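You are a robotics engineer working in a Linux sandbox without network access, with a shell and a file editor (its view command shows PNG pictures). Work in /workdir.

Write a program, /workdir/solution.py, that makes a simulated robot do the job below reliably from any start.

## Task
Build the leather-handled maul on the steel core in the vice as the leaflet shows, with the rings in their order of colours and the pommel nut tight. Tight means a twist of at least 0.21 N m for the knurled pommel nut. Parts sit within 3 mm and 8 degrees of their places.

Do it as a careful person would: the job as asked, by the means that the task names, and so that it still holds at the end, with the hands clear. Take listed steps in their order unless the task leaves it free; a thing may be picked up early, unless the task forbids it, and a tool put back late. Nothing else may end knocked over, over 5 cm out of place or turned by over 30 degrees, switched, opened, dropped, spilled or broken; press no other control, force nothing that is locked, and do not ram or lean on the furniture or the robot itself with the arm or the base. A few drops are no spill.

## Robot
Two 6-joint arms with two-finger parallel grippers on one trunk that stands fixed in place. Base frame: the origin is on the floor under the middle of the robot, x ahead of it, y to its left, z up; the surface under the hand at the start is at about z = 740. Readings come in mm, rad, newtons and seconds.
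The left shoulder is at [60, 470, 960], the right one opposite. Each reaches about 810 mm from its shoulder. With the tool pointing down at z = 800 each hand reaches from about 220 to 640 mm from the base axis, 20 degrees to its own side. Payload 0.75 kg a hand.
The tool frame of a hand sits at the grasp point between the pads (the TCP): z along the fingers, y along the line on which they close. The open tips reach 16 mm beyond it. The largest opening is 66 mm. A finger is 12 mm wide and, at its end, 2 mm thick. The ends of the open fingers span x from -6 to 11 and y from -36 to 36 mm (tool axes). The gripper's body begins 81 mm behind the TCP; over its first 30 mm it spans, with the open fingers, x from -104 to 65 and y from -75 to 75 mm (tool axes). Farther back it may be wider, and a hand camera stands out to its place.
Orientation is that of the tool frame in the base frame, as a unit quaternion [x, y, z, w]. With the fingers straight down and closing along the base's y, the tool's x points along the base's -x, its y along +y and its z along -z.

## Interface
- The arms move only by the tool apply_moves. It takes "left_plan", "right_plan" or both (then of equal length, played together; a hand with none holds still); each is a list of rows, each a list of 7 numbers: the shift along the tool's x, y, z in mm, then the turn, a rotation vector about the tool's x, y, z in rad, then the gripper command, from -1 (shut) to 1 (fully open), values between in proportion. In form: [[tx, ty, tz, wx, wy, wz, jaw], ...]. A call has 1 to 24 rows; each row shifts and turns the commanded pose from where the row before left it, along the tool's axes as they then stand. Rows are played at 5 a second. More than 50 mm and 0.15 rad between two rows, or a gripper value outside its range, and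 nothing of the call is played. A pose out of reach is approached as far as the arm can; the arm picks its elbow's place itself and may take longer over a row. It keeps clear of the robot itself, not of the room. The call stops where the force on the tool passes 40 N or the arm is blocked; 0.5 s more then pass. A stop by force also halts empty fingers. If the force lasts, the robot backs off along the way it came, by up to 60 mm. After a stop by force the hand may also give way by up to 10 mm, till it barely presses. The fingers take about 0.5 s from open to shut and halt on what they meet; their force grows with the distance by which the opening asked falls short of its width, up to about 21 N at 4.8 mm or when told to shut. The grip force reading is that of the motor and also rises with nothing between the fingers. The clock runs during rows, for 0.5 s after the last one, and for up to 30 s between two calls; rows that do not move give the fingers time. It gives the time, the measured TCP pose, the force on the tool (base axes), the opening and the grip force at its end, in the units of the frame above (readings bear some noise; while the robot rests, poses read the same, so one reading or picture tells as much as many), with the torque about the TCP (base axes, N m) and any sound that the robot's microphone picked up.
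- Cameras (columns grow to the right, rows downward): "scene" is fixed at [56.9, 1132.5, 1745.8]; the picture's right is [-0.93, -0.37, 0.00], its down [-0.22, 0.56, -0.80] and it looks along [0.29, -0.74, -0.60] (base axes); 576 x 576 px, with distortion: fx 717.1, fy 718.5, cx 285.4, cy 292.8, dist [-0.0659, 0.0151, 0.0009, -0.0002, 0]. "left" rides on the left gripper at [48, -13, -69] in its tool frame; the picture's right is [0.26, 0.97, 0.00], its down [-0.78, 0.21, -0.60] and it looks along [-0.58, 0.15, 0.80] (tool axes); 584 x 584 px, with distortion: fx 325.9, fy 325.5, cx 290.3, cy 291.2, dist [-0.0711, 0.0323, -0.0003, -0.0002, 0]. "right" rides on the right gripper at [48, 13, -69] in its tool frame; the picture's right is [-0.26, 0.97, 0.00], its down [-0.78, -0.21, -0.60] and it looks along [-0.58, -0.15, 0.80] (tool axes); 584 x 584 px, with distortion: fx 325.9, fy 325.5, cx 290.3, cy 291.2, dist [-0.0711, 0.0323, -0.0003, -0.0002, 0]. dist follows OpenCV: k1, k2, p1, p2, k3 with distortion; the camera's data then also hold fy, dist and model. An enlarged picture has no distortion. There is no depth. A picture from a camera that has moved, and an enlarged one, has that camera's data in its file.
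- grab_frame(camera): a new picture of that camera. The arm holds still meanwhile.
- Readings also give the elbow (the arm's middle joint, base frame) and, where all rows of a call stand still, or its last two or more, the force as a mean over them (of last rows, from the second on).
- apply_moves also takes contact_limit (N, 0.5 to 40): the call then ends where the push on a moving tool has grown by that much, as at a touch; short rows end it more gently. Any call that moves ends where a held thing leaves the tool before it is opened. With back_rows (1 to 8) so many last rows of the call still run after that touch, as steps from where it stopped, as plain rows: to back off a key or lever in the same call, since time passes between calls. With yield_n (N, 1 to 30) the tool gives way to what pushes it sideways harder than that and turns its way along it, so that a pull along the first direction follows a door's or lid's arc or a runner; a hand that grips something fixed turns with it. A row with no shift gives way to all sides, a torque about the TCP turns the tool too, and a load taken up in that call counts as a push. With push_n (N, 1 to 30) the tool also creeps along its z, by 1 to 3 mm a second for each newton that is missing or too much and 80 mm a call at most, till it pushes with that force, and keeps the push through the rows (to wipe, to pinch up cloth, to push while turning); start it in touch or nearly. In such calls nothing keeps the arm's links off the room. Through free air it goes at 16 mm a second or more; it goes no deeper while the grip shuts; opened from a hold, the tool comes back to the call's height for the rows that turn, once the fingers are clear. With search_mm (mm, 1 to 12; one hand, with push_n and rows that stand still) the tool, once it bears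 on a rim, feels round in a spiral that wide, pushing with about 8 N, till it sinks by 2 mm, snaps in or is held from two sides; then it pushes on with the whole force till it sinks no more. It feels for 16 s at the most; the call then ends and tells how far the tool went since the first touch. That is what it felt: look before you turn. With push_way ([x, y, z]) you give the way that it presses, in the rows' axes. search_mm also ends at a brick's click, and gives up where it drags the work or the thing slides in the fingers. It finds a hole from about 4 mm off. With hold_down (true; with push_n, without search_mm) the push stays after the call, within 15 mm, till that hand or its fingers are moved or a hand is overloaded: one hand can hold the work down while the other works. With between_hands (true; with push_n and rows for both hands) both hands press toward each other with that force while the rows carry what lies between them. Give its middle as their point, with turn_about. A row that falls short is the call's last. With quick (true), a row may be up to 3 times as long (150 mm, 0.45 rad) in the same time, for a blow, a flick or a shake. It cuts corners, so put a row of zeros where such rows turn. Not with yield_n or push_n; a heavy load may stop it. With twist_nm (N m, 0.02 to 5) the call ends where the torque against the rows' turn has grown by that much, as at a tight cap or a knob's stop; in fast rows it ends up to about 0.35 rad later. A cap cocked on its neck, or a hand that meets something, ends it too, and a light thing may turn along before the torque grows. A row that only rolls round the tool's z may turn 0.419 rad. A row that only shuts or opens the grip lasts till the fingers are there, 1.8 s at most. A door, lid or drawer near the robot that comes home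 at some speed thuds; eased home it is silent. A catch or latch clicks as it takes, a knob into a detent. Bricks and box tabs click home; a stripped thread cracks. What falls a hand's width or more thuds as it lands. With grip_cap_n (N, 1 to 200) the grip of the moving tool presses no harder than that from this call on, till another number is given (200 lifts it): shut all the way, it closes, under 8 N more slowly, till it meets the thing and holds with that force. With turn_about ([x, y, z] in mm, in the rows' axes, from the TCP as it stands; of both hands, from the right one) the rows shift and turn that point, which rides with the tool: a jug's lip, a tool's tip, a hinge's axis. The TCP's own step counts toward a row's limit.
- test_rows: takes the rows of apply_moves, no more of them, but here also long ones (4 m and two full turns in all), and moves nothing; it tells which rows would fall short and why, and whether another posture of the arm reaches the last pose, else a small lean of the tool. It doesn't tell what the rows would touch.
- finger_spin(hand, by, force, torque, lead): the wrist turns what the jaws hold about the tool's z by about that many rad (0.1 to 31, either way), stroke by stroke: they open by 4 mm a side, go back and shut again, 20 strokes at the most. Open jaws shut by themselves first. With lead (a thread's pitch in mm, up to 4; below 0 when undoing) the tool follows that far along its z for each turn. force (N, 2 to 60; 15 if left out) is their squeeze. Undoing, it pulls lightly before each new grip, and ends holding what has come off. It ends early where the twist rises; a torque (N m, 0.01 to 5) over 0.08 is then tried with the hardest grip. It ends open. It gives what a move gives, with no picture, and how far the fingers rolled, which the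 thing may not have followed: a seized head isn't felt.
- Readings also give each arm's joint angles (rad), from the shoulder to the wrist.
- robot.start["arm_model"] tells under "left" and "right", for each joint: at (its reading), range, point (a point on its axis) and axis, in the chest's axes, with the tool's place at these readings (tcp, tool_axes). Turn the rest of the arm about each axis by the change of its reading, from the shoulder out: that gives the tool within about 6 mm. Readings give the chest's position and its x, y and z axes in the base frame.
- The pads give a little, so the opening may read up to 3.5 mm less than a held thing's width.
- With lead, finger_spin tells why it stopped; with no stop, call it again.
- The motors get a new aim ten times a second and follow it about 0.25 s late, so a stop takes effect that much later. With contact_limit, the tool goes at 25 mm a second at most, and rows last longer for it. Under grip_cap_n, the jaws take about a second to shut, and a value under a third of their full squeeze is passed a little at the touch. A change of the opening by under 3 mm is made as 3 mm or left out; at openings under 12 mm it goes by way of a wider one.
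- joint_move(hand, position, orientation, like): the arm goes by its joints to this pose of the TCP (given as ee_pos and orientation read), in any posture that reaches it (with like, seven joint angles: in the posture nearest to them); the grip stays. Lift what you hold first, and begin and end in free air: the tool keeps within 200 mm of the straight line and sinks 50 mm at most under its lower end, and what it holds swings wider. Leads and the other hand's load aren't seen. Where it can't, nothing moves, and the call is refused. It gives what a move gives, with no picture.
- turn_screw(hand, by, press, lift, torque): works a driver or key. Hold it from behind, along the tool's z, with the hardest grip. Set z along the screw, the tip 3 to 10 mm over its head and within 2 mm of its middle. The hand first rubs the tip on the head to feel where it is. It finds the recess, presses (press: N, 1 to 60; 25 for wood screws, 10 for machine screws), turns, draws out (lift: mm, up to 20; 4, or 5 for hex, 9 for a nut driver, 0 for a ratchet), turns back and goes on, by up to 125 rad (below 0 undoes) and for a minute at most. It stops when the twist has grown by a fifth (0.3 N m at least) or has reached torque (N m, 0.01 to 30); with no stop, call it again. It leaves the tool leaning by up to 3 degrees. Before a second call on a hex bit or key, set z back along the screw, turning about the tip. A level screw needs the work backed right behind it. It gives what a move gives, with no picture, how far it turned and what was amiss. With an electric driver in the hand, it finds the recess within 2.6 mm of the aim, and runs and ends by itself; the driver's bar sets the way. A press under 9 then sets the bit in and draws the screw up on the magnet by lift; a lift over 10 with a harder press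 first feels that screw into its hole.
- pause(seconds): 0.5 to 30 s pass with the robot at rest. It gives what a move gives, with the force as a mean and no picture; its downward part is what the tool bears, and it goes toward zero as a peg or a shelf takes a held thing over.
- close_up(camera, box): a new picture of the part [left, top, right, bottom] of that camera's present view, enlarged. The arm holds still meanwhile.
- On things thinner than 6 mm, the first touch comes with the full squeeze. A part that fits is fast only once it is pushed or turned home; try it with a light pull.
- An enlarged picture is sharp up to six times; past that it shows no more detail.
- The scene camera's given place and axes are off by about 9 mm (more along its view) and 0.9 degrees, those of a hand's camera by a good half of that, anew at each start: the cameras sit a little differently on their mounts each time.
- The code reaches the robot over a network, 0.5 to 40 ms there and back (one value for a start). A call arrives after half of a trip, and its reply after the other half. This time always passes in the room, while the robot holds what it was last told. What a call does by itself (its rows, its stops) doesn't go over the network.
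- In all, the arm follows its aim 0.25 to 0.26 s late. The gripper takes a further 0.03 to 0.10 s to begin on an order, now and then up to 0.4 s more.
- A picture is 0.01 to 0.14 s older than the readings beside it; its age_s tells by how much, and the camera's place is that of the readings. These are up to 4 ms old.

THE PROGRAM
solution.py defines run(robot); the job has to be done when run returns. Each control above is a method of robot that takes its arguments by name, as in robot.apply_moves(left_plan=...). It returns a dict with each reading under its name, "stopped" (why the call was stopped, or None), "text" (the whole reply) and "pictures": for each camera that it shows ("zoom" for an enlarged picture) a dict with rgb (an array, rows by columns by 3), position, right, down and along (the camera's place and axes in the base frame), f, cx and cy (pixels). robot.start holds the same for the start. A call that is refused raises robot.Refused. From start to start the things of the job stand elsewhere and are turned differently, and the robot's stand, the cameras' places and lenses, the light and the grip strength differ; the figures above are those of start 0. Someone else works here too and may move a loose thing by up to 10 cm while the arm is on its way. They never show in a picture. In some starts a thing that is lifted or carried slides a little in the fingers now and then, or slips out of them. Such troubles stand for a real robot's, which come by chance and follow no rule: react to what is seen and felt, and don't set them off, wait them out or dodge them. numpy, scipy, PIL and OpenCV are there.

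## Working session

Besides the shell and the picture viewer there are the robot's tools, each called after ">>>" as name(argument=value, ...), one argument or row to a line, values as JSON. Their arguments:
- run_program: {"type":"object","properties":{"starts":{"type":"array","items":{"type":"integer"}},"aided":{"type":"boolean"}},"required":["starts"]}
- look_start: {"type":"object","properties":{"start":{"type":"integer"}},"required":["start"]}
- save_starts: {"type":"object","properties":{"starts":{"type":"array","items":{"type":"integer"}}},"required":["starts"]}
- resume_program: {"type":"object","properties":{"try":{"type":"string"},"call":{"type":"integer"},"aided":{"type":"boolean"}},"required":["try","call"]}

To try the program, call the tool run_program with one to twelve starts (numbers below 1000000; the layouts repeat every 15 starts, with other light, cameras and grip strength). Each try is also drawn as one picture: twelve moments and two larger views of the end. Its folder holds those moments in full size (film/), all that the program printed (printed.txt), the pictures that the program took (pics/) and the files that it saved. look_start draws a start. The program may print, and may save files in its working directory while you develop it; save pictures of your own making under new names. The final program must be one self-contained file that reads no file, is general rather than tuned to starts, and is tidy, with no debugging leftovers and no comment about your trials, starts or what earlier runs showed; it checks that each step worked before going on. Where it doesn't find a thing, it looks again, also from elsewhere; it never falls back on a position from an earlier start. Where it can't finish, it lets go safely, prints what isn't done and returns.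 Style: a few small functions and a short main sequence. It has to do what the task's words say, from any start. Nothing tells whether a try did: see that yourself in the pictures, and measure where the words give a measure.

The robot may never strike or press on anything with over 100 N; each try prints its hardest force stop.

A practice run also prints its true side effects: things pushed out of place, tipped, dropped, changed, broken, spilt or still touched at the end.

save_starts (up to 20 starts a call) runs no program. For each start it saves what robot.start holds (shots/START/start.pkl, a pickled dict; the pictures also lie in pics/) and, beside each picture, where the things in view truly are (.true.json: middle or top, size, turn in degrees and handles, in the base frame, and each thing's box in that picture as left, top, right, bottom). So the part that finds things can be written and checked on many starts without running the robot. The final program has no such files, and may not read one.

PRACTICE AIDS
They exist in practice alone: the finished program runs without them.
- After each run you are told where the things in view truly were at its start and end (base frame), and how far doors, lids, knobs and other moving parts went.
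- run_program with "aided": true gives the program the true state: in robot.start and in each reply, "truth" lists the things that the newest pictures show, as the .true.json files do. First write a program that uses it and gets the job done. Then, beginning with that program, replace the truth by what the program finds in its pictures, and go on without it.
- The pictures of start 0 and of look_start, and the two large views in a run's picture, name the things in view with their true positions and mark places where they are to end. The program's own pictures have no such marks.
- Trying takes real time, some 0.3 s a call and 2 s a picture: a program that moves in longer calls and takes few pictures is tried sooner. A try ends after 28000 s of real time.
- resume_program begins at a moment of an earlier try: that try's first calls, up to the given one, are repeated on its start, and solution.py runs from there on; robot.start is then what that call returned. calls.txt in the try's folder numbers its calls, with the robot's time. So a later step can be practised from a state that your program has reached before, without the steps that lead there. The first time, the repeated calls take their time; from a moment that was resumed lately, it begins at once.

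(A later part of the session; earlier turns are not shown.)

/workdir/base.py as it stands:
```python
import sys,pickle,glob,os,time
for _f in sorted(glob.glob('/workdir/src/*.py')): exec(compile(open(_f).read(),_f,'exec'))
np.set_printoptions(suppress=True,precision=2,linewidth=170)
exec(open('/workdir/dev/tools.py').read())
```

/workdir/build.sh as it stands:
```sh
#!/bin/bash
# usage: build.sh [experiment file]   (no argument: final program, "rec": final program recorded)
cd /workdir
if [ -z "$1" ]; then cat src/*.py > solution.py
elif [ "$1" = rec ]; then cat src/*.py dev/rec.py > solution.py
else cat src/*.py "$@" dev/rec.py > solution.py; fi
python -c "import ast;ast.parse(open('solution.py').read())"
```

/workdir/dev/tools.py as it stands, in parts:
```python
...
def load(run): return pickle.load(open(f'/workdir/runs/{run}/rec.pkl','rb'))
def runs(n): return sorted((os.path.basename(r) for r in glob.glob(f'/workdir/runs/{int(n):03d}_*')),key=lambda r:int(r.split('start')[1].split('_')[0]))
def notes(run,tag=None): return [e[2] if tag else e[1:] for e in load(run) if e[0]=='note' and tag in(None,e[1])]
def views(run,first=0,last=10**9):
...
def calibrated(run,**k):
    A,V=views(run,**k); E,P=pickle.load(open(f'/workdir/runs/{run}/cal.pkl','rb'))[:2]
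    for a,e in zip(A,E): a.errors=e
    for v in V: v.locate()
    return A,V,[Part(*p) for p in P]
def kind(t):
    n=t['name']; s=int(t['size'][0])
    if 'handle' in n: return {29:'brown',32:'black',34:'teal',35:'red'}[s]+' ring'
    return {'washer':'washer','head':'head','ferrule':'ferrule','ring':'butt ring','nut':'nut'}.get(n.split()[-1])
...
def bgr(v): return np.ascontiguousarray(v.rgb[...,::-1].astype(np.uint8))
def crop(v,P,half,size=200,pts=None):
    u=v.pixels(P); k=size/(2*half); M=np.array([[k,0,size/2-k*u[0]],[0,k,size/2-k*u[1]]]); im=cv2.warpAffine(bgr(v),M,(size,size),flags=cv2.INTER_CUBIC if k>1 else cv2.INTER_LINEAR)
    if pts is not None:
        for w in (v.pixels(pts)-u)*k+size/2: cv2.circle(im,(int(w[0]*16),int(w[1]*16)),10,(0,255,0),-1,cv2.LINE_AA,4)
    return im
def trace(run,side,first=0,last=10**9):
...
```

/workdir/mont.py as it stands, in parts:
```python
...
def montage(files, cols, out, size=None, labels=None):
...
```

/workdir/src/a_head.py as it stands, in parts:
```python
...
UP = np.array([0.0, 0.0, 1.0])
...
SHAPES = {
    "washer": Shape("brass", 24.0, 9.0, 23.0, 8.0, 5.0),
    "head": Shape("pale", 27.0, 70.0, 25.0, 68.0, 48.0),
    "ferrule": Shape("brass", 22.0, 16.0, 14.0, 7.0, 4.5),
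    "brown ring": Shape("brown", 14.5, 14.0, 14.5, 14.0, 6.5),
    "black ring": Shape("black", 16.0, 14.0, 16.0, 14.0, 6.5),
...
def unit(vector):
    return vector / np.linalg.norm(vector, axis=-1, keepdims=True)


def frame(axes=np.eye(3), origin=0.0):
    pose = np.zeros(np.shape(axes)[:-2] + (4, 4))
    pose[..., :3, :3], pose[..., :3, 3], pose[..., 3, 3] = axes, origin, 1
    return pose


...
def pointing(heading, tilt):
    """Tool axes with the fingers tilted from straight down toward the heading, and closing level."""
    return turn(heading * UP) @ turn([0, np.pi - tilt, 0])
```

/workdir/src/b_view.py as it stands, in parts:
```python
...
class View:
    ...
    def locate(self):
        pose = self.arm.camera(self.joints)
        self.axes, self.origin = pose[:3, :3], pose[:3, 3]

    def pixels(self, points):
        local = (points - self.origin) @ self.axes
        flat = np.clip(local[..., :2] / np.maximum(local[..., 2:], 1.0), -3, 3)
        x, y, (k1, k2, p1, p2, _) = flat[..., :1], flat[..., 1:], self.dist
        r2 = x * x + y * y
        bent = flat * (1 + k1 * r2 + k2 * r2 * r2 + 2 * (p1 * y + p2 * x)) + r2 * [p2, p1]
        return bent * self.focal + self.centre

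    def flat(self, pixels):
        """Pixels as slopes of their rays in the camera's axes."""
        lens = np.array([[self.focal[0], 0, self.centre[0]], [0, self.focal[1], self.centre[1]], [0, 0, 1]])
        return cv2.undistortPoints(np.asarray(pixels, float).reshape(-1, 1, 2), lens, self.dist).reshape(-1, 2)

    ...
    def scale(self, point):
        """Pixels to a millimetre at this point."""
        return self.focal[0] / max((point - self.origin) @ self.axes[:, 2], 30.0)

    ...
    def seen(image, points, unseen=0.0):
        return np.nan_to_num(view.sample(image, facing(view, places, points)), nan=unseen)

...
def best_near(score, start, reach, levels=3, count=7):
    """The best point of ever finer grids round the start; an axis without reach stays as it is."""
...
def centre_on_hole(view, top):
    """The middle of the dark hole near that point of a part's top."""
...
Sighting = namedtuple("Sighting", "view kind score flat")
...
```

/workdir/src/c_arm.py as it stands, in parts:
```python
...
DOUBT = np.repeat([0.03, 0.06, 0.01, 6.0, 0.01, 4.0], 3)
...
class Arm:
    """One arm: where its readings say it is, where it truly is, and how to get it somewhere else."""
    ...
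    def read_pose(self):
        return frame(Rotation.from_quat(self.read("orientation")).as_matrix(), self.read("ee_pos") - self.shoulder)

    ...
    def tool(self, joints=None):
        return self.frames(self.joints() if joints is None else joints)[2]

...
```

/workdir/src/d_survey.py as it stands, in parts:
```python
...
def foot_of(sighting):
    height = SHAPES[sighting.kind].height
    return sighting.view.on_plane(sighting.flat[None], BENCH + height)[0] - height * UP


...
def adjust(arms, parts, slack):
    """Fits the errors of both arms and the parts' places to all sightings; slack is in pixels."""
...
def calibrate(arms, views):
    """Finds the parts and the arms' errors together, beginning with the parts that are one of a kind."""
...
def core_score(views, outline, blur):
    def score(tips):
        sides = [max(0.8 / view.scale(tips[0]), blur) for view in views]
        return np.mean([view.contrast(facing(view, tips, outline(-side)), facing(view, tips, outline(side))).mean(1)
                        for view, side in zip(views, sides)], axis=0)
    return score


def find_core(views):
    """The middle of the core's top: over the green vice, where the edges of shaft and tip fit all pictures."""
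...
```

```bash
cd /workdir; python - <<'E'
from base import *
for run in('015_start2','015_start4'):
    L=[e for e in load(run) if e[0]!='note']; seen=set()
    for i,(n,k,r) in enumerate(L):
        for key,v in r.items():
            if not key.startswith(('left_','right_','chest','pic','text','truth','clock','stopped','arm_model')) and 'allow' not in key and 'first touch' not in key and (key[:30],i//15) not in seen: print(run,i,key,v); seen.add((key[:30],i//15))
print([(n[0],n[1][0],n[1][1]) for n in notes('015_start2')][-7:])
trace('015_start2','right',346,356); trace('015_start2','left',356,368)
A,V=views('015_start4'); L=[e for e in load('015_start4') if e[0]!='note']
for v in V[::14]:
    p=list(L[v.call][2]['pictures'].values())[0]; print(v.call,v.arm.side[0],np.array(p['position'])-v.origin,end='; ')
E
```

```text
015_start2 8 taken 
015_start2 15 taken 
015_start2 32 taken 
015_start2 47 taken 
015_start2 61 taken 
015_start2 75 taken 
015_start2 76 2.57 times; it has an f, cx and cy of its own 
015_start2 83 1.70 times; it has an f, cx and cy of its own 
015_start2 88 2.10 times; it has an f, cx and cy of its own 
015_start2 95 taken 
015_start2 96 1.70 times; it has an f, cx and cy of its own 
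015_start2 105 2.46 times; it has an f, cx and cy of its own 
015_start2 112 taken 
015_start2 113 1.71 times; it has an f, cx and cy of its own 
015_start2 117 1.37 times; it has an f, cx and cy of its own 
015_start2 121 taken 
015_start2 122 1.71 times; it has an f, cx and cy of its own 
015_start2 133 2.38 times; it has an f, cx and cy of its own 
015_start2 140 taken 
015_start2 141 1.72 times; it has an f, cx and cy of its own 
015_start2 146 1.97 times; it has an f, cx and cy of its own 
015_start2 150 taken 
015_start2 151 1.72 times; it has an f, cx and cy of its own 
015_start2 161 2.39 times; it has an f, cx and cy of its own 
015_start2 170 taken 
015_start2 171 1.71 times; it has an f, cx and cy of its own 
015_start2 175 2.03 times; it has an f, cx and cy of its own 
015_start2 180 1.71 times; it has an f, cx and cy of its own 
015_start2 184 taken 
015_start2 193 2.50 times; it has an f, cx and cy of its own 
015_start2 202 taken 
015_start2 203 1.72 times; it has an f, cx and cy of its own 
015_start2 207 2.00 times; it has an f, cx and cy of its own 
015_start2 210 taken 
015_start2 211 1.72 times; it has an f, cx and cy of its own 
015_start2 221 2.48 times; it has an f, cx and cy of its own 
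015_start2 233 taken 
015_start2 234 1.71 times; it has an f, cx and cy of its own 
015_start2 238 2.03 times; it has an f, cx and cy of its own 
015_start2 244 taken 
015_start2 245 1.71 times; it has an f, cx and cy of its own 
015_start2 257 taken 
015_start2 258 2.72 times; it has an f, cx and cy of its own 
015_start2 266 1.86 times; it has an f, cx and cy of its own 
015_start2 270 2.28 times; it has an f, cx and cy of its own 
015_start2 279 taken 
015_start2 280 1.86 times; it has an f, cx and cy of its own 
015_start2 292 taken 
015_start2 293 2.45 times; it has an f, cx and cy of its own 
015_start2 300 taken 
015_start2 301 1.70 times; it has an f, cx and cy of its own 
015_start2 307 2.01 times; it has an f, cx and cy of its own 
015_start2 316 taken 
015_start2 325 2.63 times; it has an f, cx and cy of its own 
015_start2 337 taken 
015_start2 338 1.87 times; it has an f, cx and cy of its own 
015_start2 342 2.17 times; it has an f, cx and cy of its own 
015_start2 346 taken 
015_start2 347 1.87 times; it has an f, cx and cy of its own 
015_start2 349 right hand out of reach, approached as far as the arm can row 1 (row 1: the arm can't take that pose from this posture; short by 0.0 mm and 0.052 rad)
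015_start2 360 2.57 times; it has an f, cx and cy of its own 
015_start2 361 left hand out of reach, approached as far as the arm can row 10 (row 10: the arm would meet the robot's body; short by 4.0 mm and 0.0 rad)
015_start4 8 taken 
015_start4 15 taken 
015_start4 32 taken 
015_start4 47 taken 
015_start4 61 taken 
015_start4 75 taken 
015_start4 76 2.52 times; it has an f, cx and cy of its own 
015_start4 83 1.77 times; it has an f, cx and cy of its own 
015_start4 88 2.22 times; it has an f, cx and cy of its own 
015_start4 96 taken 
015_start4 97 1.77 times; it has an f, cx and cy of its own 
015_start4 109 taken 
015_start4 110 2.46 times; it has an f, cx and cy of its own 
015_start4 121 taken 
015_start4 122 1.78 times; it has an f, cx and cy of its own 
015_start4 126 1.47 times; it has an f, cx and cy of its own 
015_start4 138 taken 
015_start4 144 2.46 times; it has an f, cx and cy of its own 
015_start4 155 taken 
015_start4 156 1.80 times; it has an f, cx and cy of its own 
015_start4 160 2.03 times; it has an f, cx and cy of its own 
015_start4 168 taken 
015_start4 173 2.56 times; it has an f, cx and cy of its own 
015_start4 180 taken 
015_start4 181 1.78 times; it has an f, cx and cy of its own 
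015_start4 185 2.13 times; it has an f, cx and cy of its own 
015_start4 195 taken 
015_start4 204 2.46 times; it has an f, cx and cy of its own 
015_start4 215 taken 
015_start4 216 1.71 times; it has an f, cx and cy of its own 
015_start4 223 2.00 times; it has an f, cx and cy of its own 
015_start4 230 taken 
015_start4 231 1.71 times; it has an f, cx and cy of its own 
015_start4 246 taken 
015_start4 247 2.60 times; it has an f, cx and cy of its own 
015_start4 260 taken 
015_start4 261 1.77 times; it has an f, cx and cy of its own 
015_start4 266 2.17 times; it has an f, cx and cy of its own 
015_start4 271 taken 
015_start4 272 1.78 times; it has an f, cx and cy of its own 
015_start4 282 2.74 times; it has an f, cx and cy of its own 
015_start4 290 taken 
015_start4 291 1.78 times; it has an f, cx and cy of its own 
015_start4 295 2.23 times; it has an f, cx and cy of its own 
015_start4 303 taken 
015_start4 304 1.78 times; it has an f, cx and cy of its own 
015_start4 314 2.67 times; it has an f, cx and cy of its own 
015_start4 322 taken 
015_start4 323 1.75 times; it has an f, cx and cy of its own 
015_start4 328 2.21 times; it has an f, cx and cy of its own 
015_start4 332 taken 
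015_start4 333 1.75 times; it has an f, cx and cy of its own 
015_start4 342 2.60 times; it has an f, cx and cy of its own 
015_start4 351 taken 
015_start4 352 1.80 times; it has an f, cx and cy of its own 
015_start4 356 2.10 times; it has an f, cx and cy of its own 
015_start4 360 taken 
015_start4 361 1.80 times; it has an f, cx and cy of its own 
015_start4 371 2.59 times; it has an f, cx and cy of its own 
015_start4 386 taken 
015_start4 387 1.80 times; it has an f, cx and cy of its own 
015_start4 391 taken 
015_start4 392 2.08 times; it has an f, cx and cy of its own 
015_start4 402 1.80 times; it has an f, cx and cy of its own 
015_start4 406 taken 
015_start4 411 2.74 times; it has an f, cx and cy of its own 
015_start4 424 taken 
015_start4 425 1.77 times; it has an f, cx and cy of its own 
015_start4 429 2.29 times; it has an f, cx and cy of its own 
015_start4 433 1.78 times; it has an f, cx and cy of its own 
015_start4 437 taken 
[('seat', 316, 'teal ring'), ('table', 325, 'black ring'), ('lift', 338, 'black ring'), ('hover', 342, 'black ring'), ('on', 347, 'black ring'), ('seat', 351, 'black ring'), ('table', 360, 'brown ring')]
348 13 dc [  -2   45  106  -92 -147  101] dq [  1 -10  49 -60 -81  62] lag [ -1  52  23  -1 -12  10] F [-14. -19.  20.]
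349 3 dc [0 0 0 0 0 0] dq [ 2 -2  1 -6  4  4] lag [ -2  54  22   5 -16   5] F [ 0. -0. -1.]
350 15 dc [  20 -120  108   22   41   -7] dq [ 17 -66 183 -67 -60  93] lag [  2   1 -53  94  85 -95] F [ 4.  5. -0.]
352 24 dc [-285 -333  -92  165  547 -247] dq [-293 -398   -3  265  490 -313] lag [   9   65 -142   -5  142  -28] F [4. 3. 2.]
353 24 dc [-365 -429  218   88  400 -134] dq [-424 -454  241  159  403 -205] lag [  68   90 -164  -75  139   42] F [3. 0. 2.]
354 18 dc [-179 -272  145   58  236  -48] dq [-279 -286  155  100  246 -132] lag [ 168  104 -174 -118  129  126] F [1. 0. 2.]
[-0.02 -0.52  1.71  0.02  1.6  -0.02]
356 24 dc [-413  180    0  230 -206  -58] dq [-479  461  -93  201 -358 -351] lag [  -14   380 -1623   121  1189   289] F [-3.  2. -2.]
357 24 dc [-462  182    0   66 -231 -149] dq [-485  457  -98  195 -370 -354] lag [    9   106 -1525    -9  1328   494] F [-2.  4. -0.]
358 22 dc [-377  144    0  -55 -165 -144] dq [-386  363  -82  145 -285 -269] lag [   18  -113 -1442  -208  1448   619] F [-1.  3.  2.]
361 18 dc [ 25  75   0 -17 -86 -14] dq [ 13 106 -47  69 -65 -60] lag [   30  -144 -1395  -295  1427   665] F [0. 5. 6.]
362 6 dc [  3  34   0  -8 -29 -14] dq [ 0  0 -1 -1  1  1] lag [   33  -110 -1394  -302  1398   650] F [-0.  4.  6.]
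363 6 dc [  3  36   0  -8 -30 -14] dq [-1  0  0  6  0 -7] lag [   37   -75 -1394  -316  1368   643] F [0. 4. 5.]
364 6 dc [  3  37   0  -9 -30 -13] dq [ 0 -1  1  0 -2  0] lag [   39   -37 -1395  -325  1340   630] F [-0.  4.  4.]
365 6 dc [  2  39   0  -7 -31 -13] dq [0 0 0 0 0 0] lag [   41     1 -1395  -332  1309   617] F [-1.  3.  4.]
366 6 dc [  2  40   0  -7 -32 -13] dq [ 0  0 -1  0  0  1] lag [   42    41 -1395  -338  1277   603] F [-0.  4.  4.]
367 6 dc [  1  41   0  -6 -33 -13] dq [ 0  1 -2 -1  1  2] lag [   43    82 -1392  -343  1243   588] F [-0.  4.  4.]
368 9 dc [  0  50   0  -6 -42 -15] dq [0 0 0 0 0 0] lag [   43   132 -1392  -349  1201   573] F [-1.  4.  4.]
[-1.32  0.87  1.39  0.61  0.51 -1.04]
8 l [0.27 1.3  0.61]; 53 r [ 0.07  0.81 -0.48]; 102 r [ 0.42  0.51 -0.32]; 159 r [-0.23  0.2   0.06]; 203 l [0.22 1.3  0.52]; 266 r [ 0.27  0.49 -0.37]; 314 r [0.24 0.15 0.06]; 360 r [ 0.37  0.68 -0.21]; 424 r [0.49 0.11 0.02]; 
```

```bash
cd /workdir; python - <<'E'
from base import *
run='015_start4'; A,V,P=calibrated(run); byc={v.call:v for v in V}; out=[]
for c,k,foot in notes(run,'table'):
    top=foot+SHAPES[k].height*UP; r=[centre_on_hole(byc[i],top)-top for i in(c-1,c)]; v=byc[c]; T=v.arm.tool(v.joints); away=unit((top-v.origin)*[1,1,0])
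    print(k[:5],v.arm.side[0],r[0][:2],r[1][:2],'away/side',np.array([r[1]@away,r[1]@np.cross(UP,away)]),'elev %.0f'%np.degrees(np.arcsin(unit(v.origin-top)[2])))
E
cat > dev/e1.py <<'E'
def run(robot):
    a=Arm(robot,'left'); T0=a.read_pose()
    def test(p,h=0,t=0):
        mid=frame(pointing(h,t),np.array([p[0],p[1],1050])-a.shoulder); S=np.linalg.inv(T0)@mid
        down=(-mid[2,:3]*15).tolist()
        r=robot.test_rows(left_plan=[[*S[:3,3].tolist(),*Rotation.from_matrix(S[:3,:3]).as_rotvec().tolist(),1]]+[down+[0,0,0,1]]*21)
        return r
    print(test((300,100))['text']); print({k:v for k,v in test((150,100)).items() if k!='text'})
    import re
    for y in(0,150):
        for x in(100,150,180,200,220,240,260,280):
            t=test((x,y))['text']; m=re.search(r'row (\d+)',t); print((x,y),1050-15*(int(m.group(1))-1) if m else '-','body' in t,end='; ')
E
./build.sh dev/e1.py
```

```text
washe r [1.63 1.19] [1.73 1.28] away/side [ 2.13 -0.29] elev 33
head r [1.73 1.14] [1.88 1.28] away/side [2.2  0.58] elev 30
ferru r [1.23 0.2 ] [1.48 0.3 ] away/side [1.32 0.73] elev 33
brown r [0.84 0.94] [0.99 1.04] away/side [1.21 0.76] elev 42
black l [0.59 0.79] [0.84 0.79] away/side [0.24 1.13] elev 29
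teal  r [0.25 1.04] [0.3  1.14] away/side [1.06 0.51] elev 50
red r r [0.35 0.84] [0.44 0.99] away/side [0.65 0.87] elev 60
teal  r [0.84 0.89] [1.04 0.94] away/side [0.61 1.26] elev 51
black r [0.99 0.  ] [1.23 0.1 ] away/side [0.93 0.82] elev 42
brown r [-0.25  1.63] [-0.35  1.78] away/side [1.79 0.28] elev 42
butt  r [0.35 0.79] [0.54 0.99] away/side [0.79 0.81] elev 60
```

>>> run_program(
  starts=[2],
  aided=true,
)

```text
start 2: the program ran to its end; ended at 1 s after 18 calls; force stops 0; side effects: none; picture: runs/016_start2/film.png
truly, at the start (base frame, mm): wide brass washer middle [374.0, 196.0, 744.0], turned -49.0 degrees; maul head middle [599.0, 220.0, 775.0], turned -80.0 degrees; tapered brass ferrule middle [307.0, 35.0, 748.0], turned -175.0 degrees; leather handle ring middle [249.0, -60.0, 747.0], turned -172.0 degrees; leather handle ring middle [570.0, 1.0, 747.0], turned -176.0 degrees; leather handle ring middle [626.0, 32.0, 747.0], turned -44.0 degrees; leather handle ring middle [466.0, -98.0, 747.0], turned -119.0 degrees; leather handle ring middle [293.0, 257.0, 747.0], turned 118.0 degrees; leather handle ring middle [321.0, -116.0, 747.0], turned -144.0 degrees; leather handle ring middle [466.0, 129.0, 747.0], turned -170.0 degrees; steel butt ring middle [565.0, -89.0, 745.0], turned 105.0 degrees; knurled pommel nut middle [384.0, -3.0, 751.0], turned -81.0 degrees
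truly, at the end (base frame, mm): wide brass washer middle [374.0, 196.0, 744.0], turned -49.0 degrees; maul head middle [599.0, 220.0, 775.0], turned -80.0 degrees; tapered brass ferrule middle [307.0, 35.0, 748.0], turned -175.0 degrees; leather handle ring middle [249.0, -60.0, 747.0], turned -172.0 degrees; leather handle ring middle [570.0, 1.0, 747.0], turned -176.0 degrees; leather handle ring middle [626.0, 32.0, 747.0], turned -44.0 degrees; leather handle ring middle [466.0, -98.0, 747.0], turned -119.0 degrees; leather handle ring middle [293.0, 257.0, 747.0], turned 118.0 degrees; leather handle ring middle [321.0, -116.0, 747.0], turned -144.0 degrees; leather handle ring middle [466.0, 129.0, 747.0], turned -170.0 degrees; steel butt ring middle [565.0, -89.0, 745.0], turned 105.0 degrees; knurled pommel nut middle [384.0, -3.0, 751.0], turned -81.0 degrees
every row is in reach
{'stopped': None, 'left hand would fall short': "row 15, 16, 17, 18, 19, 20, 21, 22 (row 15: the arm would meet the robot's body; short by 7.0 mm and 0.0 rad; no clear posture reaches the last pose from here)", 'truth': [{'name': 'wide brass washer', 'centre': [374.0, 196.0, 744.0], 'size': [48.0, 48.0, 9.0], 'yaw': -49.0, 'tilt': 0, 'foot_top_z': [740.0, 749.0]}, {'name': 'maul head', 'centre': [599.0, 220.0, 775.0], 'size': [54.0, 54.0, 70.0], 'yaw': -80.0, 'tilt': 0, 'foot_top_z': [740.0, 810.0]}, {'name': 'tapered brass ferrule', 'centre': [307.0, 35.0, 748.0], 'size': [44.0, 44.0, 16.0], 'yaw': -175.0, 'tilt': 0, 'foot_top_z': [740.0, 756.0]}, {'name': 'leather handle ring', 'centre': [249.0, -60.0, 747.0], 'size': [29.0, 29.0, 14.0], 'yaw': -172.0, 'tilt': 0, 'foot_top_z': [740.0, 754.0]}, {'name': 'leather handle ring', 'centre': [570.0, 1.0, 747.0], 'size': [32.0, 32.0, 14.0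], 'yaw': -176.0, 'tilt': 0, 'foot_top_z': [740.0, 754.0]}, {'name': 'leather handle ring', 'centre': [626.0, 32.0, 747.0], 'size': [34.0, 34.0, 14.0], 'yaw': -44.0, 'tilt': 0, 'foot_top_z': [740.0, 754.0]}, {'name': 'leather handle ring', 'centre': [466.0, -98.0, 747.0], 'size': [35.0, 35.0, 14.0], 'yaw': -119.0, 'tilt': 0, 'foot_top_z': [740.0, 754.0]}, {'name': 'leather handle ring', 'centre': [293.0, 257.0, 747.0], 'size': [34.0, 34.0, 14.0], 'yaw': 118.0, 'tilt': 0, 'foot_top_z': [740.0, 754.0]}, {'name': 'leather handle ring', 'centre': [321.0, -116.0, 747.0], 'size': [32.0, 32.0, 14.0], 'yaw': -144.0, 'tilt': 0, 'foot_top_z': [740.0, 754.0]}, {'name': 'leather handle ring', 'centre': [466.0, 129.0, 747.0], 'size': [29.0, 29.0, 14.0], 'yaw': -170.0, 'tilt': 0, 'foot_top_z': [740.0, 754.0]}, {'name': 'steel butt ring', 'centre': [565.0, -89.0, 745.0], 'size': [36.0, 36.0, 10.0], 'yaw': 105.0, 'tilt': 0, 'foot_top_z': [740.0, 750.0]}, {'name': 'knurled pommel nut', 'centre': [384.0, -3.0, 751.0], 'size': [30.0, 30.0, 23.0], 'yaw': -81.0, 'tilt': 0, 'foot_top_z': [740.0, 763.0]}], 'pictures': {}}
(100, 0) 840 True; (150, 0) 840 True; (180, 0) 840 True; (200, 0) 780 True; (220, 0) 1050 False; (240, 0) 1050 False; (260, 0) 1050 False; (280, 0) 1050 False; (100, 150) 840 True; (150, 150) 840 True; (180, 150) 840 True; (200, 150) 780 True; (220, 150) 750 True; (240, 150) 735 True; (260, 150) - False; (280, 150) - False;
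```

```bash
cd /workdir; cat > tba.py <<'E'
from base import *
for run in runs(15):
    A,V=views(run); byc={v.call:v for v in V}; P,m=calibrate(A,V[:20]); tip=find_core(V[:20]); E0=[a.errors.copy() for a in A]
    C=[]
    for c,k,foot in notes(run,'table'):
        p=min(P,key=lambda p:np.linalg.norm(p.foot-foot)); v=byc[c]; v.locate(); top=centre_on_hole(v,p.foot+p.shape.height*UP); s=Sighting(v,k,1,v.flat(v.pixels(top))[0]); C.append((p,s))
    def err(p,s):
        s.view.locate(); d=foot_of(s)-p.foot; away=unit((p.foot-s.view.origin)*[1,1,0]); return np.array([d@away,d@np.cross(UP,away)])
    print(run,np.percentile(m,[50,90]))
    for p,s in C:
        e0=err(p,s); p.sightings.append(s); t0=time.time(); m=adjust(A,P,.6); print(p.kind[:5],s.view.arm.side[0],e0.round(1),err(p,s).round(1),end='; ')
    print('\n',np.percentile(m,[50,90]),time.time()-t0)
    for a,e in zip(A,E0): print(((a.errors-e)/DOUBT).round(1),(a.errors/DOUBT).round(1))
    for v in V: v.locate()
    print(tip,find_core(V[:20]))
    for a in A:
        H=[byc[c] for c,k,_,_ in notes(run,'hover') if byc[c].arm is a]
        if H: print(a.side,len(H),best_near(core_score(H,tip_outline,.15),tip,[2,2,2],4))
E
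python tba.py
```

```text
015_start2 [0.15 0.3 ]
washe l [0.3 1. ] [-0.1  0.5]; head l [0.5 0.4] [0.1 0.1]; ferru l [-0.1  0.4] [-0.   0.2]; brown l [0.3 0.6] [0.2 0.3]; black l [-1.2  0.3] [-0.9  0.1]; teal  l [ 0.1 -0.4] [ 0.  -0.1]; red r r [0.5 0.2] [0.1 0.1]; teal  l [0.3 0.4] [0.1 0.1]; black r [-0.  -0.1] [-0. -0.]; brown l [-0.6 -0.3] [-0.5 -0.2]; 
 [0.18 0.38] 0.12886285781860352
[ 0.   0.   0.   0.  -0.  -0.  -0.1  0.   0.   0.  -0.  -0.  -0.   0.1  0.1 -0.2 -0.  -0. ] [ 0.1 -0.1 -0.1 -0.5 -0.6  1.  -0.   0.3  0.  -0.1  0.1 -0.1 -0.1  0.3  0.3  0.4  0.6  1.2]
[ 0.   0.   0.  -0.  -0.  -0.   0.1 -0.   0.  -0.   0.  -0.  -0.   0.   0.  -0.  -0.  -0. ] [-0.4  0.1 -0.1  0.3  0.2  0.3  0.3 -0.2 -0.1  0.1 -0.1 -0.1  0.2  0.2  0.3 -0.8 -0.7 -0.7]
[468.56  15.81 988.85] [468.46  16.   988.7 ]
left 7 (array([468.46,  16.43, 988.65]), np.float32(8.194218))
right 2 (array([468.41,  16.26, 989.44]), np.float32(10.819862))
015_start4 [0.17 0.35]
washe r [ 2.1 -0.3] [ 0.2 -0. ]; head r [0.4 0.5] [0.2 0.2]; ferru r [-0.7  0.6] [-0.1  0.1]; brown r [0.1 0.5] [0.1 0.2]; black l [0.4 1.2] [-0.   0.1]; teal  r [0.5 0.2] [0.1 0.1]; red r r [-0.   0.5] [0.  0.2]; teal  r [-0.4  0.5] [-0.1  0.1]; black r [-0.3  0.2] [-0.1  0. ]; brown r [ 1.1 -0. ] [ 0.8 -0.1]; butt  r [0.1 0.2] [0.  0.1]; 
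 [0.25 0.43] 0.08476758003234863
[ 0.   0.  -0.   0.  -0.  -0.  -0.1 -0.1  0.  -0.  -0.  -0.  -0.   0.1  0.1 -0.2 -0.  -0. ] [ 0.4 -0.1  0.2 -0.   0.3  1.6  0.2 -0.1  0.1  0.1  0.1  0.1 -0.5  0.2  0.3  0.8 -0.4  1.3]
[-0.   0.1  0.   0.  -0.  -0.   0.1 -0.2 -0.   0.   0.  -0.  -0.1  0.1  0.1 -0.2 -0.  -0.1] [-0.   0.1 -0.1  0.7 -0.5  0.7  0.4 -0.1 -0.  -0.1 -0.1 -0.2 -1.1  0.1  0.2  0.1  1.3  0.2]
[ 467.54 -124.46  988.7 ] [ 467.63 -124.09  988.7 ]
left 1 (array([ 468.45, -125.35,  987.35]), np.float32(8.250445))
right 10 (array([ 467.39, -124.36,  989.22]), np.float32(6.5071564))
```

```bash
cd /workdir; python - <<'E'
from base import *
run='015_start4'; A,V,P=calibrated(run); byc={v.call:v for v in V}
nut=[p for p in P if p.kind=='nut'][0]; c=nut.foot+11*UP
S=sorted((v for v in V if (abs(v.pixels(c)-292)<250).all() and (c-v.origin)@v.axes[:,2]>50),key=lambda v:-v.scale(c))
ims=[crop(v,c,28*v.scale(c),290) for v in S[:4]]
ims+=[cv2.resize(bgr(byc[n[0]]),(290,290),interpolation=cv2.INTER_AREA) for n in notes(run,'hover')]
montage(ims,5,'v/a.png')
E
```

```text
(no output)
```

View /workdir/v/a.png

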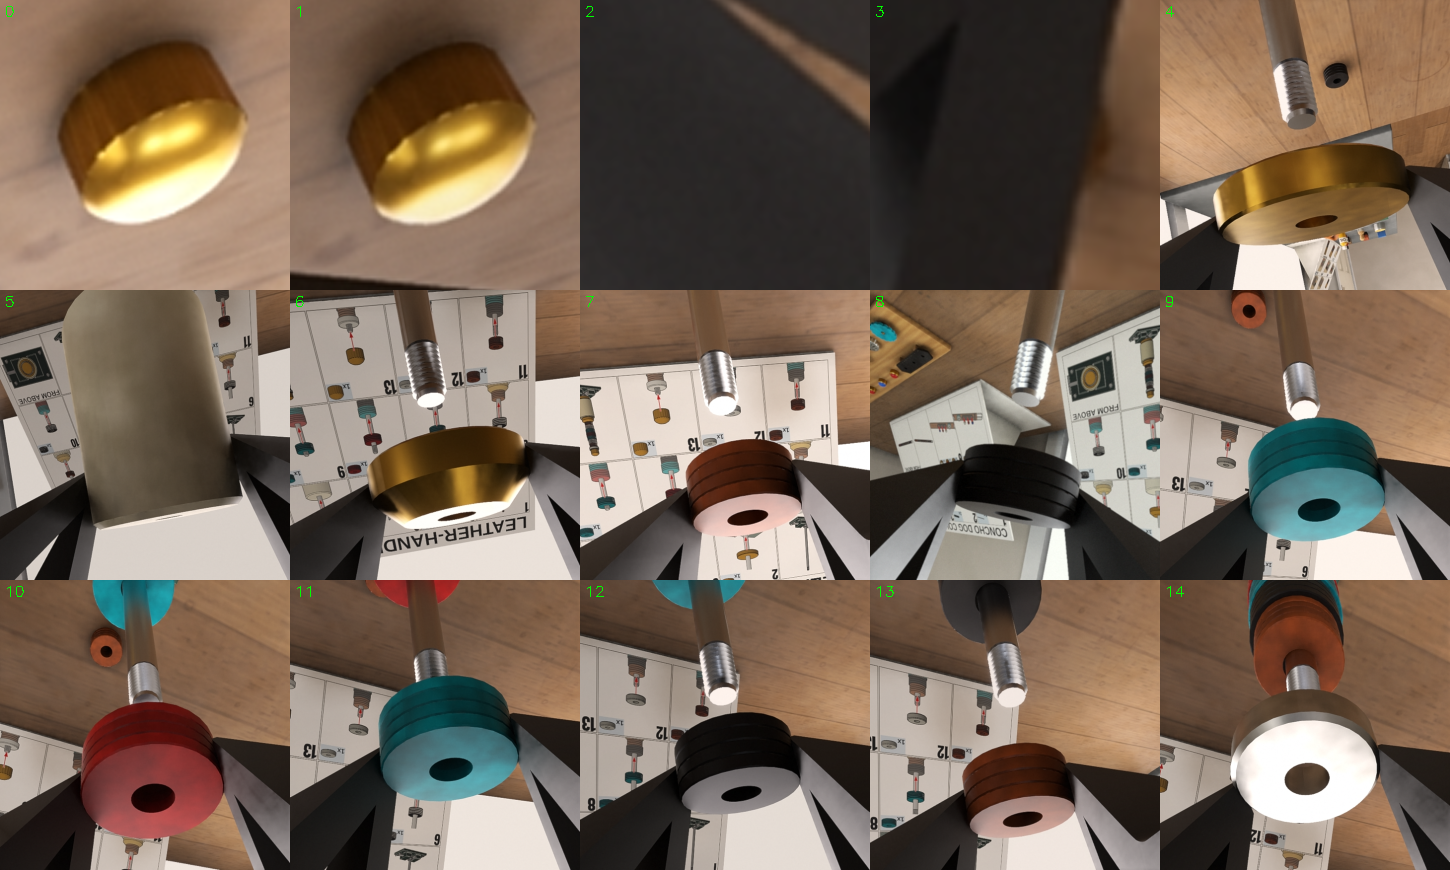

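```bash
cd /workdir && ls && ls src dev runs && cat build.sh && cat src/a_head.py src/b_view.py
```

```text
base.py
build.sh
chk.py
colstat.py
cores.pkl
cores.py
design.py
dev
devlib.py
exp1.py
exp2.py
exp3.py
holes.py
kfit.py
kin0.py
lag.py
mont.py
pics
runs
shots
solution.py
src
start0
tba.py
tcal.py
tcore.py
tdet.py
thand.py
tplan.py
v
vis.py
dev:
e1.py
e_photo.py
e_pp.py
e_survey.py
rec.py
tools.py

runs:
002_start0
003_start0
004_start0
004_start11
004_start5
005_start0
006_start0
006_start15
007_start15
010_start0
010_start1
010_start2
010_start26
010_start36
010_start49
010_start52
010_start9
011_start2
012_start2
013_start2
014_start2
015_start2
015_start4
016_start2

src:
a_head.py
b_view.py
c_arm.py
d_survey.py
e_plan.py
#!/bin/bash
# usage: build.sh [experiment file]   (no argument: final program, "rec": final program recorded)
cd /workdir
if [ -z "$1" ]; then cat src/*.py > solution.py
elif [ "$1" = rec ]; then cat src/*.py dev/rec.py > solution.py
else cat src/*.py "$@" dev/rec.py > solution.py; fi
python -c "import ast;ast.parse(open('solution.py').read())"
"""Builds the leather-handled maul on the steel core in the vice. Lengths in mm, angles in rad."""
from collections import namedtuple

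import cv2
import numpy as np
from scipy.ndimage import map_coordinates
from scipy.optimize import least_squares
from scipy.spatial.transform import Rotation

BENCH = 740.0
UP = np.array([0.0, 0.0, 1.0])
BORE = 5.4
CORE_RADIUS, CORE_TOP, THREAD_LENGTH, COLLAR_TOP = 5.0, BENCH + 249, 14.0, BENCH + 34

# A part is round: its colour class, radius and height, the radius of its top, the height of its wall
# and the height at which it is held.
Shape = namedtuple("Shape", "colour radius height top wall hold")
SHAPES = {
    "washer": Shape("brass", 24.0, 9.0, 23.0, 8.0, 5.0),
    "head": Shape("pale", 27.0, 70.0, 25.0, 68.0, 48.0),
    "ferrule": Shape("brass", 22.0, 16.0, 14.0, 7.0, 4.5),
    "brown ring": Shape("brown", 14.5, 14.0, 14.5, 14.0, 6.5),
    "black ring": Shape("black", 16.0, 14.0, 16.0, 14.0, 6.5),
    "teal ring": Shape("teal", 17.0, 14.0, 17.0, 14.0, 6.5),
    "red ring": Shape("red", 17.5, 14.0, 17.5, 14.0, 6.5),
    "butt ring": Shape("pale", 18.0, 10.0, 16.5, 8.5, 5.0),
    "nut": Shape("brass", 15.0, 23.0, 8.0, 17.0, 8.0),
}
LEAFLET = ["washer", "head", "ferrule", "brown ring", "black ring", "teal ring", "red ring",
           "teal ring", "black ring", "brown ring", "butt ring", "nut"]


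class Trouble(Exception):
    """A step that did not work."""


# ---------------------------------------------------------------- geometry

def turn(vector):
    return Rotation.from_rotvec(vector).as_matrix()


def unit(vector):
    return vector / np.linalg.norm(vector, axis=-1, keepdims=True)


def frame(axes=np.eye(3), origin=0.0):
    pose = np.zeros(np.shape(axes)[:-2] + (4, 4))
    pose[..., :3, :3], pose[..., :3, 3], pose[..., 3, 3] = axes, origin, 1
    return pose


def nudge(turn_and_shift):
    return frame(turn(turn_and_shift[:3]), turn_and_shift[3:])


def moved(pose, shift):
    return frame(pose[:3, :3], pose[:3, 3] + shift)


def apply(pose, points):
    """A point or a list of points, given in a frame or in each of a stack of frames, as seen from outside."""
    placed = np.atleast_2d(points) @ pose[..., :3, :3].swapaxes(-1, -2) + pose[..., None, :3, 3]
    return placed if np.ndim(points) == 2 else placed[..., 0, :]


def circle(radius, height, count=24, start=0.0, end=2 * np.pi):
    angle = start + (np.arange(count) + 0.5) / count * (end - start)
    return np.c_[radius * np.cos(angle), radius * np.sin(angle), np.full(count, float(height))]


def pointing(heading, tilt):
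    """Tool axes with the fingers tilted from straight down toward the heading, and closing level."""
    return turn(heading * UP) @ turn([0, np.pi - tilt, 0])


# ---------------------------------------------------------------- pictures

class View:
    """A picture with its lens, the arm that took it and the camera's place (origin, axes)."""

    def __init__(self, picture, arm, joints):
        self.rgb = picture["rgb"].astype(np.float32)
        self.bright = self.rgb.max(2)
        self.focal = np.array([picture["f"], picture.get("fy", picture["f"])])
        self.centre = np.array([picture["cx"], picture["cy"]])
        self.dist = np.array(picture.get("dist", np.zeros(5)), float)
        self.arm, self.joints = arm, joints
        self.locate()

    def locate(self):
        pose = self.arm.camera(self.joints)
        self.axes, self.origin = pose[:3, :3], pose[:3, 3]

    def pixels(self, points):
        local = (points - self.origin) @ self.axes
        flat = np.clip(local[..., :2] / np.maximum(local[..., 2:], 1.0), -3, 3)
        x, y, (k1, k2, p1, p2, _) = flat[..., :1], flat[..., 1:], self.dist
        r2 = x * x + y * y
        bent = flat * (1 + k1 * r2 + k2 * r2 * r2 + 2 * (p1 * y + p2 * x)) + r2 * [p2, p1]
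        return bent * self.focal + self.centre

    def flat(self, pixels):
        """Pixels as slopes of their rays in the camera's axes."""
        lens = np.array([[self.focal[0], 0, self.centre[0]], [0, self.focal[1], self.centre[1]], [0, 0, 1]])
        return cv2.undistortPoints(np.asarray(pixels, float).reshape(-1, 1, 2), lens, self.dist).reshape(-1, 2)

    def on_plane(self, flat, height):
        rays = np.c_[flat, np.ones(len(flat))] @ self.axes.T
        return self.origin + rays * (height - self.origin[2]) / np.minimum(rays[:, 2:], -1e-3)

    def scale(self, point):
        """Pixels to a millimetre at this point."""
        return self.focal[0] / max((point - self.origin) @ self.axes[:, 2], 30.0)

    def sample(self, image, points):
        at = np.moveaxis(self.pixels(points), -1, 0)[::-1]
        if image.ndim == 2:
            return map_coordinates(image, at, order=1, cval=np.nan)
        return np.stack([map_coordinates(layer, at, order=1, cval=np.nan) for layer in image.transpose(2, 0, 1)], -1)

    def contrast(self, inner, outer):
        """How unlike the picture is at two sets of points, with strong edges toned down."""
        return np.sqrt(np.linalg.norm(np.nan_to_num(self.sample(self.rgb, outer) - self.sample(self.rgb, inner)), axis=-1))

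    def colours(self):
        """One mask for each colour class, judged against the wood of the bench."""
        red, green, blue = np.log(cv2.GaussianBlur(self.rgb, (0, 0), 0.8) + 4).transpose(2, 0, 1)
        tint = np.dstack([red - green, blue - green, green])
        wood = (abs(tint[..., 0] - 0.33) < 0.22) & (abs(tint[..., 1] + 0.38) < 0.25)
        usual = np.median(tint[wood], axis=0) if wood.any() else np.array([0.31, -0.35, 4.4])
        wood &= (abs(tint - usual)[..., :2] < 0.15).all(2)
        weight = cv2.blur(wood.astype(np.float32), (151, 151))[..., None]
        local = (cv2.blur(tint * wood[..., None], (151, 151)) + 0.03 * usual) / (weight + 0.03)
        red, blue, light = (tint - local).transpose(2, 0, 1)
        grey = (red < -0.1) & (red > -0.5) & (blue > 0.05)
        masks = {"brass": (red + blue < -0.28) & (blue < 0.05), "pale": grey & (light > -0.35),
                 "black": (red > -0.5) & (red < 0.05) & (blue > 0.1) & (light < -0.35),
                 "brown": (red > 0.18) & (red - blue > 0.33) & (blue < 0.02), "red": (red > 0.45) & (blue >= 0.02),
                 "teal": (red < -0.7) & (blue > 0.2), "green": (red < -0.5) & (blue > 0) & (light < 0.1)}
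        masks["any"] = np.any(list(masks.values()), axis=0)
        masks["light"] = np.log(self.rgb.max(2) + 6)
        return {name: mask.astype(np.float32) for name, mask in masks.items()}


def facing(view, places, points):
    """The points round each place, with their x pointing away from the camera."""
    away = unit((places - view.origin) * [1, 1, 0])[:, None]
    return places[:, None] + points[:, :1] * away + points[:, 1:2] * np.cross(UP, away) + points[:, 2:] * UP


def likeness(view, masks, kind, places):
    """How much it looks as if that part stood at each of the places: 0 to 1."""
    shape = SHAPES[kind]

    def seen(image, points, unseen=0.0):
        return np.nan_to_num(view.sample(image, facing(view, places, points)), nan=unseen)

    face = circle((BORE + shape.top) / 2, shape.height)
    edge = circle(shape.radius - 1.5, shape.wall)
    around = np.r_[circle(shape.radius + 2, shape.wall, 10, -1.9, 1.9), circle(shape.radius + 2, 0, 10, 1.3, 5.0),
                   circle(shape.top + 3, shape.height, 4, -0.7, 0.7)]
    mask = masks[shape.colour]
    score = seen(mask, np.r_[face, edge]).mean(1) * (1 - seen(mask + masks["any"], around, 1).mean(1) / 2)
    if kind == "nut":
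        return score * seen(mask, circle(3, shape.height, 6)).mean(1) ** 0.3
    bright = masks["light"]
    rim = np.percentile(seen(bright, circle(BORE + 2, shape.height, 12)), 20, axis=1)
    hole = np.percentile(seen(bright, circle(BORE - 2, shape.height, 8), 9), 80, axis=1)
    return score * np.clip((rim - hole) / 0.35, 0, 1)


def best_near(score, start, reach, levels=3, count=7):
    """The best point of ever finer grids round the start; an axis without reach stays as it is."""
    reach = np.array(reach, float)
    for _ in range(levels):
        grid = np.stack(np.meshgrid(*[np.linspace(-r, r, count if r else 1) for r in reach]), -1).reshape(-1, len(reach))
        scores = score(start + grid)
        start, reach = start + grid[scores.argmax()], reach * 2 / (count - 1)
    return start, scores.max()


def centre_on_hole(view, top):
    """The middle of the dark hole near that point of a part's top."""
    rim = np.clip(1.0 / view.scale(top), 0.4, 2.0)

    def darkness(tops):
        inside, outside = (view.sample(view.bright, tops[:, None] + circle(BORE + side, 0, 32)) for side in (-rim, rim))
        step = np.nan_to_num(outside - inside)
        return (np.sign(step) * np.sqrt(abs(step))).mean(1)

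    return best_near(darkness, top, [4, 4, 0], 4)[0]


Sighting = namedtuple("Sighting", "view kind score flat")


def find_parts(view, kinds=SHAPES):
    """The parts that stand on the bench in this picture, each with the ray to the middle of its top."""
    masks, found = view.colours(), []
    size = view.scale(view.origin * [1, 1, 0] + BENCH * UP + 150 * view.axes[:, 2] * [1, 1, 0])
    step, width = max(2, int(1.5 * size)), max(5, int(12 * size))
    for kind in kinds:
        shape = SHAPES[kind]
        rows, columns = np.nonzero(cv2.blur(masks[shape.colour], (width, width))[::step, ::step] > 0.2)
        if not len(rows):
            continue
        places = view.on_plane(view.flat(np.c_[columns, rows] * step), BENCH + shape.height) - shape.height * UP
        places = places[(abs(places[:, 0] - 460) < 330) & (abs(places[:, 1]) < 620)
                        & (unit(view.origin - places)[:, 2] > 0.45)]
        places = places[np.nan_to_num(view.sample(masks[shape.colour], facing(
            view, places, circle(shape.radius + 9, shape.height / 2, 8)))).mean(1) < 0.6]
        scores = likeness(view, masks, kind, places)
        while len(scores) and scores.max() > 0.4:
            best = places[scores.argmax()]
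            found.append((scores.max(), kind, best + shape.height * UP))
            scores[np.linalg.norm(places - best, axis=1) < 25] = 0
    kept = []
    for score, kind, top in sorted(found, key=lambda entry: -entry[0] + 0.3 * (entry[1] == "nut")):
        if all(np.linalg.norm(view.pixels(top) - view.pixels(other)) > 20 * view.scale(top) for _, _, other in kept):
            kept.append((score, kind, top if kind == "nut" else centre_on_hole(view, top)))
    return [Sighting(view, kind, score, view.flat(view.pixels(top))[0]) for score, kind, top in kept]
```

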